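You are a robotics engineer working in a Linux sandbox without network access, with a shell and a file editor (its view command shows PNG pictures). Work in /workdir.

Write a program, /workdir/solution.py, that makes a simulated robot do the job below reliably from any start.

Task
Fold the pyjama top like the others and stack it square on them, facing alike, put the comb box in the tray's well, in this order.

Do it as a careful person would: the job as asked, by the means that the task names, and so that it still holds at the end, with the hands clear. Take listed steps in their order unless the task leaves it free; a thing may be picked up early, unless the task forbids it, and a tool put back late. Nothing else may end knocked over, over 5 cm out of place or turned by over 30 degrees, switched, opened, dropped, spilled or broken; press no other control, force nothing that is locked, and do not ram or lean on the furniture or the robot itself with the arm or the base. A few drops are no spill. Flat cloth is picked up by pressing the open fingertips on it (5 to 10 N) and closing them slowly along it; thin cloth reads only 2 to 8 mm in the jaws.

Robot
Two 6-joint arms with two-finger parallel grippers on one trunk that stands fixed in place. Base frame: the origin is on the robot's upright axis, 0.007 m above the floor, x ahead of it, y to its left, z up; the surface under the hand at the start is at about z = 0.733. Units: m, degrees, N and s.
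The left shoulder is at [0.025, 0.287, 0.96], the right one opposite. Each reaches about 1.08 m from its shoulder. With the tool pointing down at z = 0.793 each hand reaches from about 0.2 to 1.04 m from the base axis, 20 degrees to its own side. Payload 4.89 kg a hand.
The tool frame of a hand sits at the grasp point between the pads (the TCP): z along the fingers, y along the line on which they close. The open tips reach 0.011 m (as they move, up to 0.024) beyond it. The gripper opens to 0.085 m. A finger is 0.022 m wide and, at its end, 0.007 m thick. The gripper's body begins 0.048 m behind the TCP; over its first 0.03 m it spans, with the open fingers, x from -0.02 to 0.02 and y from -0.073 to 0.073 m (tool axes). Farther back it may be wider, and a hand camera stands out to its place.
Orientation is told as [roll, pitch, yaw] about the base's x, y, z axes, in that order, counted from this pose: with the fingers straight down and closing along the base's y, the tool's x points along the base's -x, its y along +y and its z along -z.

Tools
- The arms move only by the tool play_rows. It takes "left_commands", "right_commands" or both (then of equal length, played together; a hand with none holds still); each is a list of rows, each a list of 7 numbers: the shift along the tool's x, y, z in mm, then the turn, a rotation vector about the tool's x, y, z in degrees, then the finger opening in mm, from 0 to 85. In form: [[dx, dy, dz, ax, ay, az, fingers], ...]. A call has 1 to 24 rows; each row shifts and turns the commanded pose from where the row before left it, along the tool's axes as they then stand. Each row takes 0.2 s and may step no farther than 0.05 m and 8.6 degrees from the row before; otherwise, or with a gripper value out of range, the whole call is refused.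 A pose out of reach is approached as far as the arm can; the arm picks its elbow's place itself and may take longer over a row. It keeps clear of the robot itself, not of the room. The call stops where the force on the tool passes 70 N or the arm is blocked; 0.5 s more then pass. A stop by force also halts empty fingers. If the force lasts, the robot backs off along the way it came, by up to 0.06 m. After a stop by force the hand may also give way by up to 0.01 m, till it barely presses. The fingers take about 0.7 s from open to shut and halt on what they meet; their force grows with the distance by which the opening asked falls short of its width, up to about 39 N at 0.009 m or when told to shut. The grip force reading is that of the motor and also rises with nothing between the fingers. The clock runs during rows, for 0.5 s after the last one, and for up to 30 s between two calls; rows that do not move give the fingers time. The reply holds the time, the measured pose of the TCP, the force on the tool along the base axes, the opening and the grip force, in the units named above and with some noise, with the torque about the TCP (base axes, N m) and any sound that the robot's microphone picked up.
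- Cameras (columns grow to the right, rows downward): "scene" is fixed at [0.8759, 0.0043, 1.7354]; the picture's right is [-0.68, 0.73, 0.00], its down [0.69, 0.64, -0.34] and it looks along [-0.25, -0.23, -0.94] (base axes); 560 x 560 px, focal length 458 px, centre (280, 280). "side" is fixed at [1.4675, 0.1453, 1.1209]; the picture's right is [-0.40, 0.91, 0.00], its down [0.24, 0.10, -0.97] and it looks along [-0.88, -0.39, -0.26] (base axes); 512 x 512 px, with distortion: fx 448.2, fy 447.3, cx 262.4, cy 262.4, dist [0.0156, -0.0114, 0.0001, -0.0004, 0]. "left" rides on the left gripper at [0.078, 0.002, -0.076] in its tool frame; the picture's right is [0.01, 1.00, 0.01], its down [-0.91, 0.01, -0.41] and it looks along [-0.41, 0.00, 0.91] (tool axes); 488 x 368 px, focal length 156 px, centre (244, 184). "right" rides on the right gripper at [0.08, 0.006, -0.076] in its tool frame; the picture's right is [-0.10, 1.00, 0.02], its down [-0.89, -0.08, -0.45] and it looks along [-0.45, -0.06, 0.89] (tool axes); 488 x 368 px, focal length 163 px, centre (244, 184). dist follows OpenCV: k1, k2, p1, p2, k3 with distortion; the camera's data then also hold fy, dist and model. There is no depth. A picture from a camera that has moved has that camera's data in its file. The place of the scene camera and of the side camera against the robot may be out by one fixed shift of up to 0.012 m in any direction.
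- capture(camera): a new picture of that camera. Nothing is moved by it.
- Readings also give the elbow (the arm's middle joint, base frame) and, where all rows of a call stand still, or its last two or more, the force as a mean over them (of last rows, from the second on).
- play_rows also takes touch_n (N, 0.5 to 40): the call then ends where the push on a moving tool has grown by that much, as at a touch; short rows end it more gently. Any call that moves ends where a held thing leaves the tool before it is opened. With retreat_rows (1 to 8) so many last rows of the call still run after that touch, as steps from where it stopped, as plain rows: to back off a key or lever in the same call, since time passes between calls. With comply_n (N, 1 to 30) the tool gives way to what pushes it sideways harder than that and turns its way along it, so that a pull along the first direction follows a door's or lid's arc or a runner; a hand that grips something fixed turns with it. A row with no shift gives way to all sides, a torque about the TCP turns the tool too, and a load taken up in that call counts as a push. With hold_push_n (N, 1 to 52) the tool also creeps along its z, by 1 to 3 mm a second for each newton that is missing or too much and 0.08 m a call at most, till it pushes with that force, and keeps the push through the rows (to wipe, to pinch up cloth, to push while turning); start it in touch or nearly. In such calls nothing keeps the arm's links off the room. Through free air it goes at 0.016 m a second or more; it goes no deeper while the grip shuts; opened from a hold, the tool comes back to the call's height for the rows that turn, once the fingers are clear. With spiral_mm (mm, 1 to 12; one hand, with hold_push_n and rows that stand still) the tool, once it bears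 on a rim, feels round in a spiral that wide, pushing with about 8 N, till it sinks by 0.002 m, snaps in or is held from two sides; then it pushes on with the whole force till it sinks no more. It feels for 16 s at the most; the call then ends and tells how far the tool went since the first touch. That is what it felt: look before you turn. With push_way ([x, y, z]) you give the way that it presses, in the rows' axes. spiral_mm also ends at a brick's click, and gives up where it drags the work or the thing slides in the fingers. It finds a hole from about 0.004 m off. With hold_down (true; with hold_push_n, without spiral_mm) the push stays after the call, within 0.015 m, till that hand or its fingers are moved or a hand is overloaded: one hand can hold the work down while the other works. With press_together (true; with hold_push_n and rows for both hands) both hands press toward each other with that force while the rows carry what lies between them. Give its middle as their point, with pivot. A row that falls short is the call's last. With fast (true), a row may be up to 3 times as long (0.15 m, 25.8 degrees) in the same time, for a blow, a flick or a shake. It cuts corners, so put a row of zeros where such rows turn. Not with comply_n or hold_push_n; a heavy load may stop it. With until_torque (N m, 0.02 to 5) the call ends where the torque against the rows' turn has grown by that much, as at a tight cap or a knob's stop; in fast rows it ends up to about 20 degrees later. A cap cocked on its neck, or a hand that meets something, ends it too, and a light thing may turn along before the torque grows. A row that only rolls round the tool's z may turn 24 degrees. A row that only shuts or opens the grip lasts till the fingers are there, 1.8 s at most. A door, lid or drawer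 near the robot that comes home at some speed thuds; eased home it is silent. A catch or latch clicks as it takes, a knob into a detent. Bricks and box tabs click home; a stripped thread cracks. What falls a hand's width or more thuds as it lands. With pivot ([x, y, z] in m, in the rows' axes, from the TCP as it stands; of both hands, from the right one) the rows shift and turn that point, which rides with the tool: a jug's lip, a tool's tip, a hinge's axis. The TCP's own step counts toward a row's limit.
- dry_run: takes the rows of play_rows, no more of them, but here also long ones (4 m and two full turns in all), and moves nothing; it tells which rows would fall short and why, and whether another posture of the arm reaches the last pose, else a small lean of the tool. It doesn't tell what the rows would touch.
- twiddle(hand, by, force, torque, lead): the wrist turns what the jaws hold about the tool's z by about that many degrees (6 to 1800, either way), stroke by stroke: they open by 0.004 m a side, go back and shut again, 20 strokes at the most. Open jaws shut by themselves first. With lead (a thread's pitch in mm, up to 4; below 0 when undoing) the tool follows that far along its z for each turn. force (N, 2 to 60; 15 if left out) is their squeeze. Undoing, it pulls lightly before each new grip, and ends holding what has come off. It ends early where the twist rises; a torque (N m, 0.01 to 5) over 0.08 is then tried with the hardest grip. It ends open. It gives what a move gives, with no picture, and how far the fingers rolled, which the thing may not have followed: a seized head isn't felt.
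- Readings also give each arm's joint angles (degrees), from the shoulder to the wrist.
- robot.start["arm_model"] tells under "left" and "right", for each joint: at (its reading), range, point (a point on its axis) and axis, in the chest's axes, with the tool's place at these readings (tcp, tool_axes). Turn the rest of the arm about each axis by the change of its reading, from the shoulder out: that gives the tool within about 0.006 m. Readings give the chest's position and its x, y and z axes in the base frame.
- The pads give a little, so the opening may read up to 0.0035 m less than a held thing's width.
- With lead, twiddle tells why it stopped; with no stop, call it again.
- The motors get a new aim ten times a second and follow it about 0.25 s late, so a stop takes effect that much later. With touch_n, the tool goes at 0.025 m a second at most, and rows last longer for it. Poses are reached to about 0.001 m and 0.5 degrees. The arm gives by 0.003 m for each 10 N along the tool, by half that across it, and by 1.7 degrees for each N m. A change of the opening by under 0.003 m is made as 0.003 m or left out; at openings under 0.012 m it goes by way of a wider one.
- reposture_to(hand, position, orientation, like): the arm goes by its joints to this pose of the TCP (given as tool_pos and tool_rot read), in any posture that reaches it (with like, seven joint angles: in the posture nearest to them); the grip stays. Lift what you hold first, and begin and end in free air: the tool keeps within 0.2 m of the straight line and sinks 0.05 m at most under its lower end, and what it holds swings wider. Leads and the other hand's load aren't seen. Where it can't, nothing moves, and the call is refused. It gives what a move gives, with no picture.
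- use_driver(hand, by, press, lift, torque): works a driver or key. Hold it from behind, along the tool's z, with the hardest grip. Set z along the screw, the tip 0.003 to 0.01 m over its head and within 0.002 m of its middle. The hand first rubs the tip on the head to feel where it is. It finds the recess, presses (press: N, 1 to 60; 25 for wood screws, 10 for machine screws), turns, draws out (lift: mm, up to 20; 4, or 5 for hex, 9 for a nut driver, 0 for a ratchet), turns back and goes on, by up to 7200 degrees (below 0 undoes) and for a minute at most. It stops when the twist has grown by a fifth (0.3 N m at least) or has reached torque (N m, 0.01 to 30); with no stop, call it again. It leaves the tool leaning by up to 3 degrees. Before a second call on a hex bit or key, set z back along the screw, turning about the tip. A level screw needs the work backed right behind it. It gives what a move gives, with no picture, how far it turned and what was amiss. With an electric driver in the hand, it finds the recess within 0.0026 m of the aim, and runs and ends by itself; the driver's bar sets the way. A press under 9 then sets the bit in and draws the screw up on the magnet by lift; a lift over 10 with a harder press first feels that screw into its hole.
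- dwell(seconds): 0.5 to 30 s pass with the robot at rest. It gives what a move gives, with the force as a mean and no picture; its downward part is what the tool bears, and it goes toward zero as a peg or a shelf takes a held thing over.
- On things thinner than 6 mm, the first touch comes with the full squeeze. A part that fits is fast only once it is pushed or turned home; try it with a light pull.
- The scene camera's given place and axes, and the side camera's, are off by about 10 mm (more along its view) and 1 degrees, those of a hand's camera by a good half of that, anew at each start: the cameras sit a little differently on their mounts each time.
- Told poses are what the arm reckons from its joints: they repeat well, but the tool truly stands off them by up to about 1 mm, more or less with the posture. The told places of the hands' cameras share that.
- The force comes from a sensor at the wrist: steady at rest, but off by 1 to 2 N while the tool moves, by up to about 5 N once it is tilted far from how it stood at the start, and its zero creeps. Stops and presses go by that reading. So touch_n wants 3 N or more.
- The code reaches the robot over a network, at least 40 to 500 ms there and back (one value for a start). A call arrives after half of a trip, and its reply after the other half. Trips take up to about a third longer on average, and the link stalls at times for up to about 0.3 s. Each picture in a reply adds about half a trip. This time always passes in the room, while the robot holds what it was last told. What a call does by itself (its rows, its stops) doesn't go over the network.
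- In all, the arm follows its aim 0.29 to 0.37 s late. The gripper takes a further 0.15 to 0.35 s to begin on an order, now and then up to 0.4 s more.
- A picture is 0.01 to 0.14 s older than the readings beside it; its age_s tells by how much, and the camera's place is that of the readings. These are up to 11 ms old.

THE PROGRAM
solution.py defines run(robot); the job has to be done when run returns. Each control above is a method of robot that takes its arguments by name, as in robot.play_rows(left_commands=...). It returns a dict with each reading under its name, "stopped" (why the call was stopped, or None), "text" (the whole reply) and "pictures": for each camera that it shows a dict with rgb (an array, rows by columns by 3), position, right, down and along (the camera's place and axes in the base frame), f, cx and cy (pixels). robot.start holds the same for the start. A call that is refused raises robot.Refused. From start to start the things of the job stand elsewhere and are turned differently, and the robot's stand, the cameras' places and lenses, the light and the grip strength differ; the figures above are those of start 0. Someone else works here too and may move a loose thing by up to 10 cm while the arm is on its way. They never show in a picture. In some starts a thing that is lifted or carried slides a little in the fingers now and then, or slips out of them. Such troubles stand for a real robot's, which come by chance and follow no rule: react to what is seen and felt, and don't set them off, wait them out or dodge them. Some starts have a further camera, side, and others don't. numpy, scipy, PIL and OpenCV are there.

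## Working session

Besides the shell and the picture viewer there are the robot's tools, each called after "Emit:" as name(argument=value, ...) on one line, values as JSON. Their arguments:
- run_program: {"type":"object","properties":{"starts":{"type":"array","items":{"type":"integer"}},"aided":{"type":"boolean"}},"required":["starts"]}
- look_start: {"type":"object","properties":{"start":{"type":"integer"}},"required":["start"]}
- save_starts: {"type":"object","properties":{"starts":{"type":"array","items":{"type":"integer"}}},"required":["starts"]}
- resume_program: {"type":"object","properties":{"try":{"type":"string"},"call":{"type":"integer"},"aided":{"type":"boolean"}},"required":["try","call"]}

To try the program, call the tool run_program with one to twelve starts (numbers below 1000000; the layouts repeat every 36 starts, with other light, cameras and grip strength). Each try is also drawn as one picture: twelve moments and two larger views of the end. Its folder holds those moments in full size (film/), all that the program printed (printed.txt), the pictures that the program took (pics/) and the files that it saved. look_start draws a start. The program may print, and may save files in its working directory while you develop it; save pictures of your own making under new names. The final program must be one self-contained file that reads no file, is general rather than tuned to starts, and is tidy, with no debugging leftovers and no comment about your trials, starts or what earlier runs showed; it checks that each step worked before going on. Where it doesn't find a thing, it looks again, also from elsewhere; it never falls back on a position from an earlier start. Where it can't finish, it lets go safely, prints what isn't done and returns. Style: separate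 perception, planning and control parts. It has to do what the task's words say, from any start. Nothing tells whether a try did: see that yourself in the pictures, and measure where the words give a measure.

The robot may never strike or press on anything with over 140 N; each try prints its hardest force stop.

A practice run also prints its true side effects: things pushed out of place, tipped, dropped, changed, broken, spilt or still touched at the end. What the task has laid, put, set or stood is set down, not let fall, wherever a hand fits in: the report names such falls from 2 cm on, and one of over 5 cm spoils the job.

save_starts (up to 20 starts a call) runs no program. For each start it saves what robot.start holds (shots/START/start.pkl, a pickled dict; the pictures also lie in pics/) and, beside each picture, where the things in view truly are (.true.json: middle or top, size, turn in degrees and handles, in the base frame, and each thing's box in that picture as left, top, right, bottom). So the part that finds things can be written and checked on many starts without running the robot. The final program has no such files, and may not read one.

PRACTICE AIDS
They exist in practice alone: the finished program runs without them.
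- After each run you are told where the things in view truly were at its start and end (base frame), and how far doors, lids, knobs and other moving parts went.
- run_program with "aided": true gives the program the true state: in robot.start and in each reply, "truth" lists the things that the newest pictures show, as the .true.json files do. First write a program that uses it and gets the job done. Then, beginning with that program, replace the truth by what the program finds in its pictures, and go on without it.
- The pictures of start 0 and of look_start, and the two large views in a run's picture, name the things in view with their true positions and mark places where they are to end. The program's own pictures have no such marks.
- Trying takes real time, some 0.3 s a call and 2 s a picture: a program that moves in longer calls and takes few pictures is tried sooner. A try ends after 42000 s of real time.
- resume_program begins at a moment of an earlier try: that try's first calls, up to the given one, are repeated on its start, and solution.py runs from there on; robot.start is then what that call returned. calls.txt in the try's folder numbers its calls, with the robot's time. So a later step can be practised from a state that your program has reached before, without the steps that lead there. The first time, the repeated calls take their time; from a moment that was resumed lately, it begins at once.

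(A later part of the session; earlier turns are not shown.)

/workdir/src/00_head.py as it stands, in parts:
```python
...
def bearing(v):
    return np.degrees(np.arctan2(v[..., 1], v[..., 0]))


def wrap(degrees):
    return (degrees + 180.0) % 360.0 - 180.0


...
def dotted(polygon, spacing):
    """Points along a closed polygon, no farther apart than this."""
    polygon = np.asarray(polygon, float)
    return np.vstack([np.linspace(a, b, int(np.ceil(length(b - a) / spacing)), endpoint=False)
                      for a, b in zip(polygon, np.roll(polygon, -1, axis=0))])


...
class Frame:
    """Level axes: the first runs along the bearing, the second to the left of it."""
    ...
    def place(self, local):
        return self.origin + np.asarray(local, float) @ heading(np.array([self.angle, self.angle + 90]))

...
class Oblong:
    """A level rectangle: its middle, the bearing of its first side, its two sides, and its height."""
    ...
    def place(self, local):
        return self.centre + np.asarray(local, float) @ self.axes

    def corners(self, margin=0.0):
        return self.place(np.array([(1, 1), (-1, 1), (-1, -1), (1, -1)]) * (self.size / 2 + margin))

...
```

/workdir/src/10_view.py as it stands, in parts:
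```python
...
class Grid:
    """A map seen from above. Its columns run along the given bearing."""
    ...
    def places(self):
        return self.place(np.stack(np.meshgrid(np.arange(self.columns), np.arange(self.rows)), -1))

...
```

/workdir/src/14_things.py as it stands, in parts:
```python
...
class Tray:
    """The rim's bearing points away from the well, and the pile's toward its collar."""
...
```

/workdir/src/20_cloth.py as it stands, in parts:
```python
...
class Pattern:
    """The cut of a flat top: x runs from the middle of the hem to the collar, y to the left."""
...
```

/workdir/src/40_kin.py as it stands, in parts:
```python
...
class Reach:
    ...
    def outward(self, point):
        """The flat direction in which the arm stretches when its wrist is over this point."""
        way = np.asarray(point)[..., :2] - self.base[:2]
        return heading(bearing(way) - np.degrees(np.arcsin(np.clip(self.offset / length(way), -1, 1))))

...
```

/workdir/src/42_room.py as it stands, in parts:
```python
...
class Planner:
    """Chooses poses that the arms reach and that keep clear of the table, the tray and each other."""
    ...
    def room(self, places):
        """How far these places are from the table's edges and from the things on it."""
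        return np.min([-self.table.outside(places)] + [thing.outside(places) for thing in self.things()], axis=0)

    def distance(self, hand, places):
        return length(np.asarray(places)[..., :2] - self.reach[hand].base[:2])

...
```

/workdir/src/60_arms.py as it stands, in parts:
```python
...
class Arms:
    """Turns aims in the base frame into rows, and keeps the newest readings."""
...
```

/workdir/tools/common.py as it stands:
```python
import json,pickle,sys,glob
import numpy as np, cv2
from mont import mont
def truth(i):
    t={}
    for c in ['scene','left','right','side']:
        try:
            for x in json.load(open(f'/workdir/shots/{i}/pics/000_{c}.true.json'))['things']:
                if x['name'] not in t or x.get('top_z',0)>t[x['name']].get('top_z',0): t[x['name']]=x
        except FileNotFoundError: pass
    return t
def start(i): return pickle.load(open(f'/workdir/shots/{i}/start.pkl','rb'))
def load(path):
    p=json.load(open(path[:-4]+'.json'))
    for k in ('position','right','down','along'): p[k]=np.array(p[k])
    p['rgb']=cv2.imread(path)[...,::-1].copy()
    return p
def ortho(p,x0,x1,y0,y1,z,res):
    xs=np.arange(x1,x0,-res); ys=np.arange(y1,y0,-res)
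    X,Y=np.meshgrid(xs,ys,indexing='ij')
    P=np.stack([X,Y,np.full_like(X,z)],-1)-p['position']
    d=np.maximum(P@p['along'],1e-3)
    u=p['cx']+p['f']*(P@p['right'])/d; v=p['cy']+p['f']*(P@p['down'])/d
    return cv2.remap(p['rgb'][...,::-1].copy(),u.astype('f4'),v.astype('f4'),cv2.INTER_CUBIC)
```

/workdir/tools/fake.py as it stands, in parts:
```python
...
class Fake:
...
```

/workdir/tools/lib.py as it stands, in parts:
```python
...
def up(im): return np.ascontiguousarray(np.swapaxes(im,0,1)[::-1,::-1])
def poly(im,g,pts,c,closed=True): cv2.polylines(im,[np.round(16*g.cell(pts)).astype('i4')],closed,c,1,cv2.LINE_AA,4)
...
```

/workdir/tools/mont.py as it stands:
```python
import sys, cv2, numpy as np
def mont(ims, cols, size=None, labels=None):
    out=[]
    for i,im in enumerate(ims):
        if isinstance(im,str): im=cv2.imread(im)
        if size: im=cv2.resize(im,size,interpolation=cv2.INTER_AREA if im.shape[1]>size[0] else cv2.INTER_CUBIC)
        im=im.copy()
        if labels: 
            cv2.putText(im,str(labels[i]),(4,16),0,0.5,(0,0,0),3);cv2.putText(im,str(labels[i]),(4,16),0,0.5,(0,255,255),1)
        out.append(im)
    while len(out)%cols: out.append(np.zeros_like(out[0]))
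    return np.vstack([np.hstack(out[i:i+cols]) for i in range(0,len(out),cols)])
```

```bash
cd /workdir/tools; cat > lay36.py <<'E'
from fake import *
def layout(i):
    T=pickle.load(open('/workdir/tools/tables.pkl','rb'))[i]; t=truth(i); a=np.degrees(T['ang'])
    tab=Oblong(Frame(np.zeros(2),a).place((T['front']+.41,T['left']-.6)),a,np.array([.82,1.2]),T['z'])
    b=t['bamboo tray']; w=t["tray's well"]; ang=bearing(np.array(b['centre'][:2])-w['top'][:2])
    rim=Oblong(np.array(b['centre'][:2]),ang,np.array(b['size'][1::-1]),tab.z+.02)
    well=Oblong(np.array(w['top'][:2]),ang,np.array(w['size'][::-1]),tab.z+.02)
    pile=Oblong(np.array(t['folded pyjama top']['centre'][:2]),ang,np.array([.184,.165]),tab.z+.042)
    c=t['comb box']; box=Oblong(np.array(c['centre'][:2]),c['yaw'],np.array(c['size'][:2]),tab.z+.018)
    return tab,Tray(rim,well,pile),box
if __name__=='__main__':
  ims=[];lab=[]
  for i in range(36):
    tab,tray,box=layout(i); P=Planner(Arms(Fake()).reach,tab,tray,box)
    O=Grid(tab.centre,tab.size,.01,tab.angle).places().reshape(-1,1,2); out=dotted(Pattern.OUTLINE,.05); res=[]
    g=Grid((.85,.1),(.8,1.4),.0045); im=np.zeros((g.rows,g.columns,3),'u1')
    for o in(tab,tray.rim,tray.pile,box): poly(im,g,o.corners(),(255,255,255))
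    for name,angs,sr,c in(('A',range(-60,31,5),(.33,-.10),(0,255,0)),('C',range(120,211,5),(0.0,.10),(0,128,255))):
        best=(9,)
        for a in angs:
            f=Frame(O,a); ok=P.room(f.place(out)).min(1)>.012
            d=np.maximum(P.distance('right',f.place([sr]))[:,0],P.distance('left',f.place([(sr[0],-sr[1])]))[:,0])+9*~ok
            j=d.argmin()
            if d[j]<best[0]: best=(d[j],a,O[j,0])
        f=Frame(best[2],best[1]); poly(im,g,f.place(Pattern.OUTLINE),c)
        res.append(f"{name}{best[0]:.2f} {wrap(2*(best[1]-bearing(P.reach['left'].outward(f.place((.19,0))))))/2:.0f}")
    ims.append(up(im)); lab.append(f"{i} "+' '.join(res))
  cv2.imwrite('../view/a.png',mont(ims,6,None,lab))
E
python3 lay36.py
```

```text
Traceback (most recent call last):
  File "/workdir/tools/lay36.py", line 14, in <module>
    tab,tray,box=layout(i); P=Planner(Arms(Fake()).reach,tab,tray,box)
                 ~~~~~~^^^
  File "/workdir/tools/lay36.py", line 5, in layout
    b=t['bamboo tray']; w=t["tray's well"]; ang=bearing(np.array(b['centre'][:2])-w['top'][:2])
      ~^^^^^^^^^^^^^^^
KeyError: 'bamboo tray'
```

View /workdir/view/a.png

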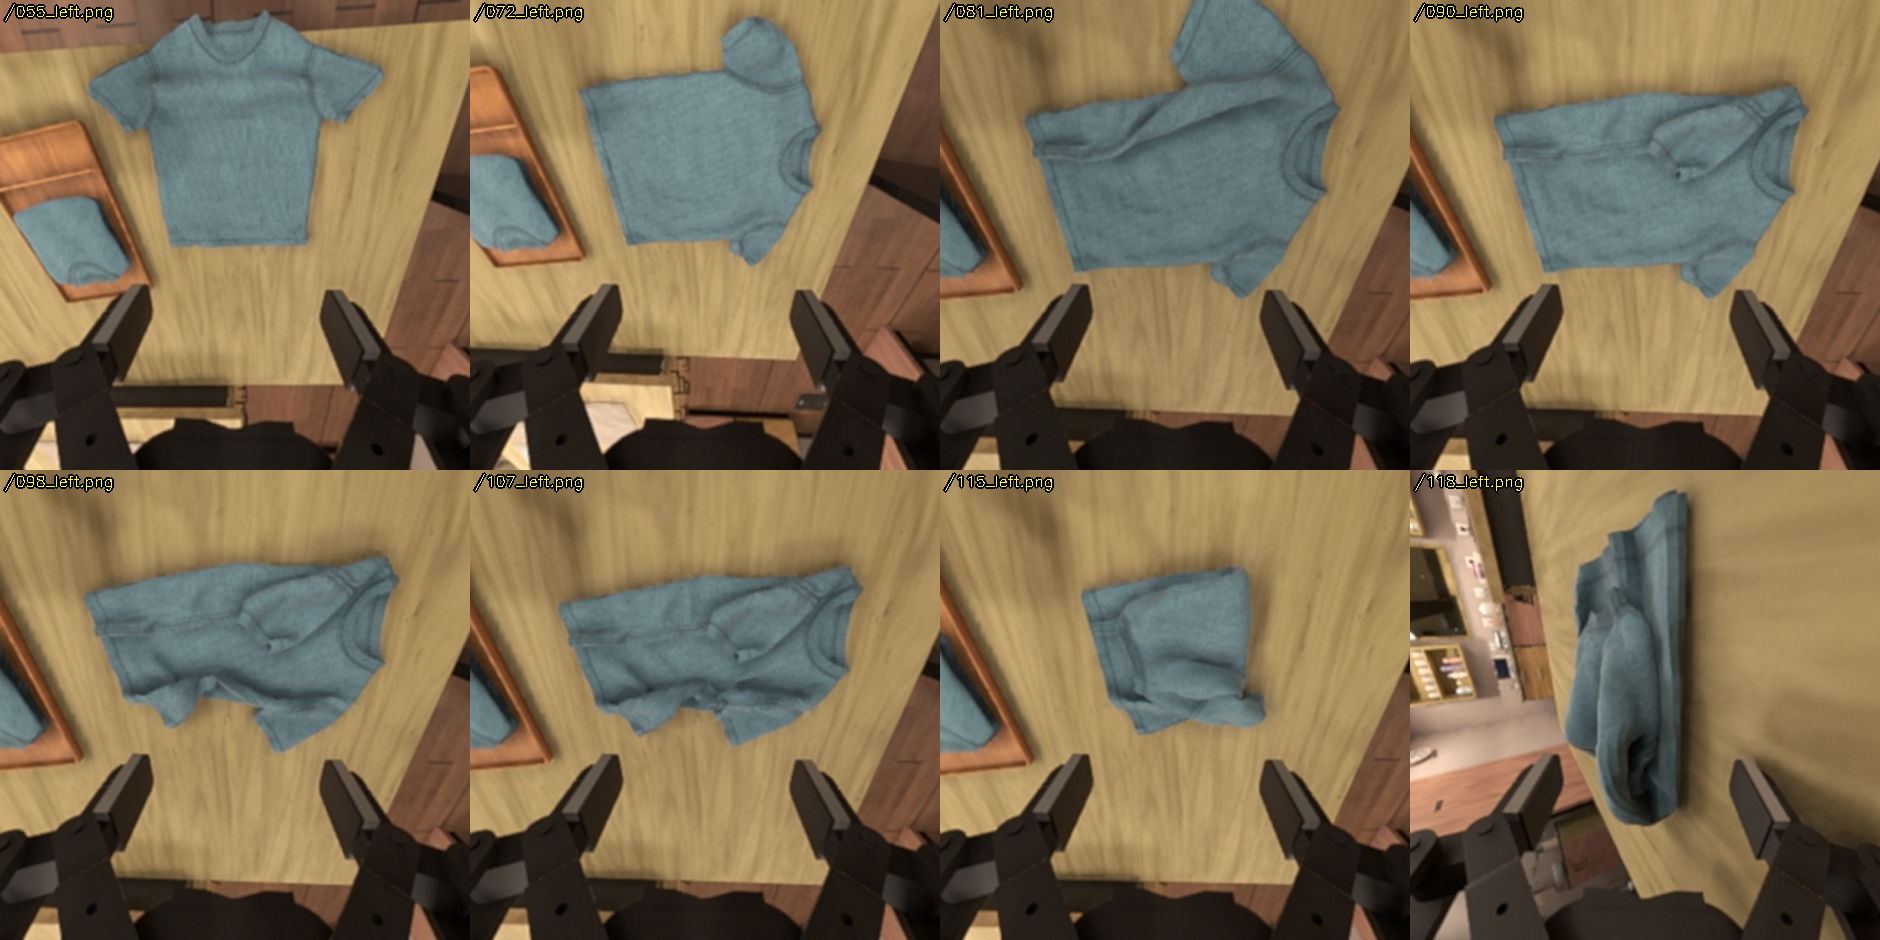

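```bash
cd /workdir/tools; sed -i "s/b=t\['bamboo tray'\]/b=next(v for k,v in t.items() if k.endswith(' tray'))/" lay36.py; python3 lay36.py && echo ok
```

```text
Traceback (most recent call last):
  File "/workdir/tools/lay36.py", line 14, in <module>
    tab,tray,box=layout(i); P=Planner(Arms(Fake()).reach,tab,tray,box)
                 ~~~~~~^^^
  File "/workdir/tools/lay36.py", line 5, in layout
    b=next(v for k,v in t.items() if k.endswith(' tray')); w=t["tray's well"]; ang=bearing(np.array(b['centre'][:2])-w['top'][:2])
StopIteration
```

```bash
cd /workdir/tools; python3 -c "
from common import *
for i in range(36):
    t=truth(i)
    if len(t)!=5: print(i,list(t))
"; grep -n "tray" tab.py
```

```text
0 ['blue pyjama top', 'comb box', "tray's well"]
3 ['blue pyjama top', 'comb box', "tray's well"]
4 ['blue pyjama top', 'comb box', "tray's well"]
7 ['blue pyjama top', 'comb box', "tray's well"]
8 ['blue pyjama top', 'comb box', "tray's well"]
10 ['blue pyjama top', 'comb box', "tray's well"]
11 ['blue pyjama top', 'comb box', "tray's well"]
12 ['blue pyjama top', 'comb box', "tray's well"]
13 ['blue pyjama top', 'comb box', "tray's well"]
14 ['blue pyjama top', 'comb box', "tray's well"]
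17 ['blue pyjama top', 'comb box', "tray's well"]
18 ['blue pyjama top', 'comb box', "tray's well"]
19 ['blue pyjama top', 'comb box', "tray's well"]
20 ['blue pyjama top', 'comb box', "tray's well"]
21 ['blue pyjama top', 'comb box', "tray's well", 'bamboo tray']
22 ['blue pyjama top', 'comb box', "tray's well"]
23 ['blue pyjama top', 'comb box', "tray's well"]
25 ['blue pyjama top', 'comb box', "tray's well"]
26 ['blue pyjama top', 'comb box', "tray's well"]
27 ['blue pyjama top', 'comb box', "tray's well"]
28 ['blue pyjama top', 'comb box', "tray's well"]
30 ['blue pyjama top', 'comb box', "tray's well"]
31 ['blue pyjama top', 'comb box', "tray's well"]
33 ['blue pyjama top', 'comb box', "tray's well"]
34 ['blue pyjama top', 'comb box', "tray's well", 'bamboo tray']
28:    w=t["tray's well"]; yaw=np.radians(w['yaw']+90); ax=np.array([np.cos(yaw),np.sin(yaw)]); ay=np.array([-ax[1],ax[0]])
31:    print(i,'ang %.1f front %.3f left %.3f right %.3f'%(np.degrees(a),o,l,r),'tray left',np.round(tr[[3,0]]@e,2),'tray front %.2f'%((tr@n).min()-o),'rel yaw %.0f'%np.degrees(yaw-a))
32:    T[i]=dict(ang=a,front=o,left=l,right=r,z=z,tray=tr)
```

```bash
cd /workdir/tools; python3 - <<'E'
s=open('lay36.py').read()
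a=s.index("    b=next"); b=s.index("    c=t['comb box']")
s=s[:a]+'''    w=t["tray's well"]; ang=w['yaw']+90; F=Frame(np.array(w['top'][:2]),ang)
    rim=Oblong(F.place((.136,0)),ang,np.array([.35,w['size'][0]+.015]),tab.z+.02)
    well=Oblong(F.origin,ang,np.array(w['size'][::-1]),tab.z+.02)
    pile=Oblong(F.place((.171,0)),ang,np.array([.184,.165]),tab.z+.042)
'''+s[b:]
open('lay36.py','w').write(s)
E
python3 lay36.py && echo ok
```

```text
ok
```

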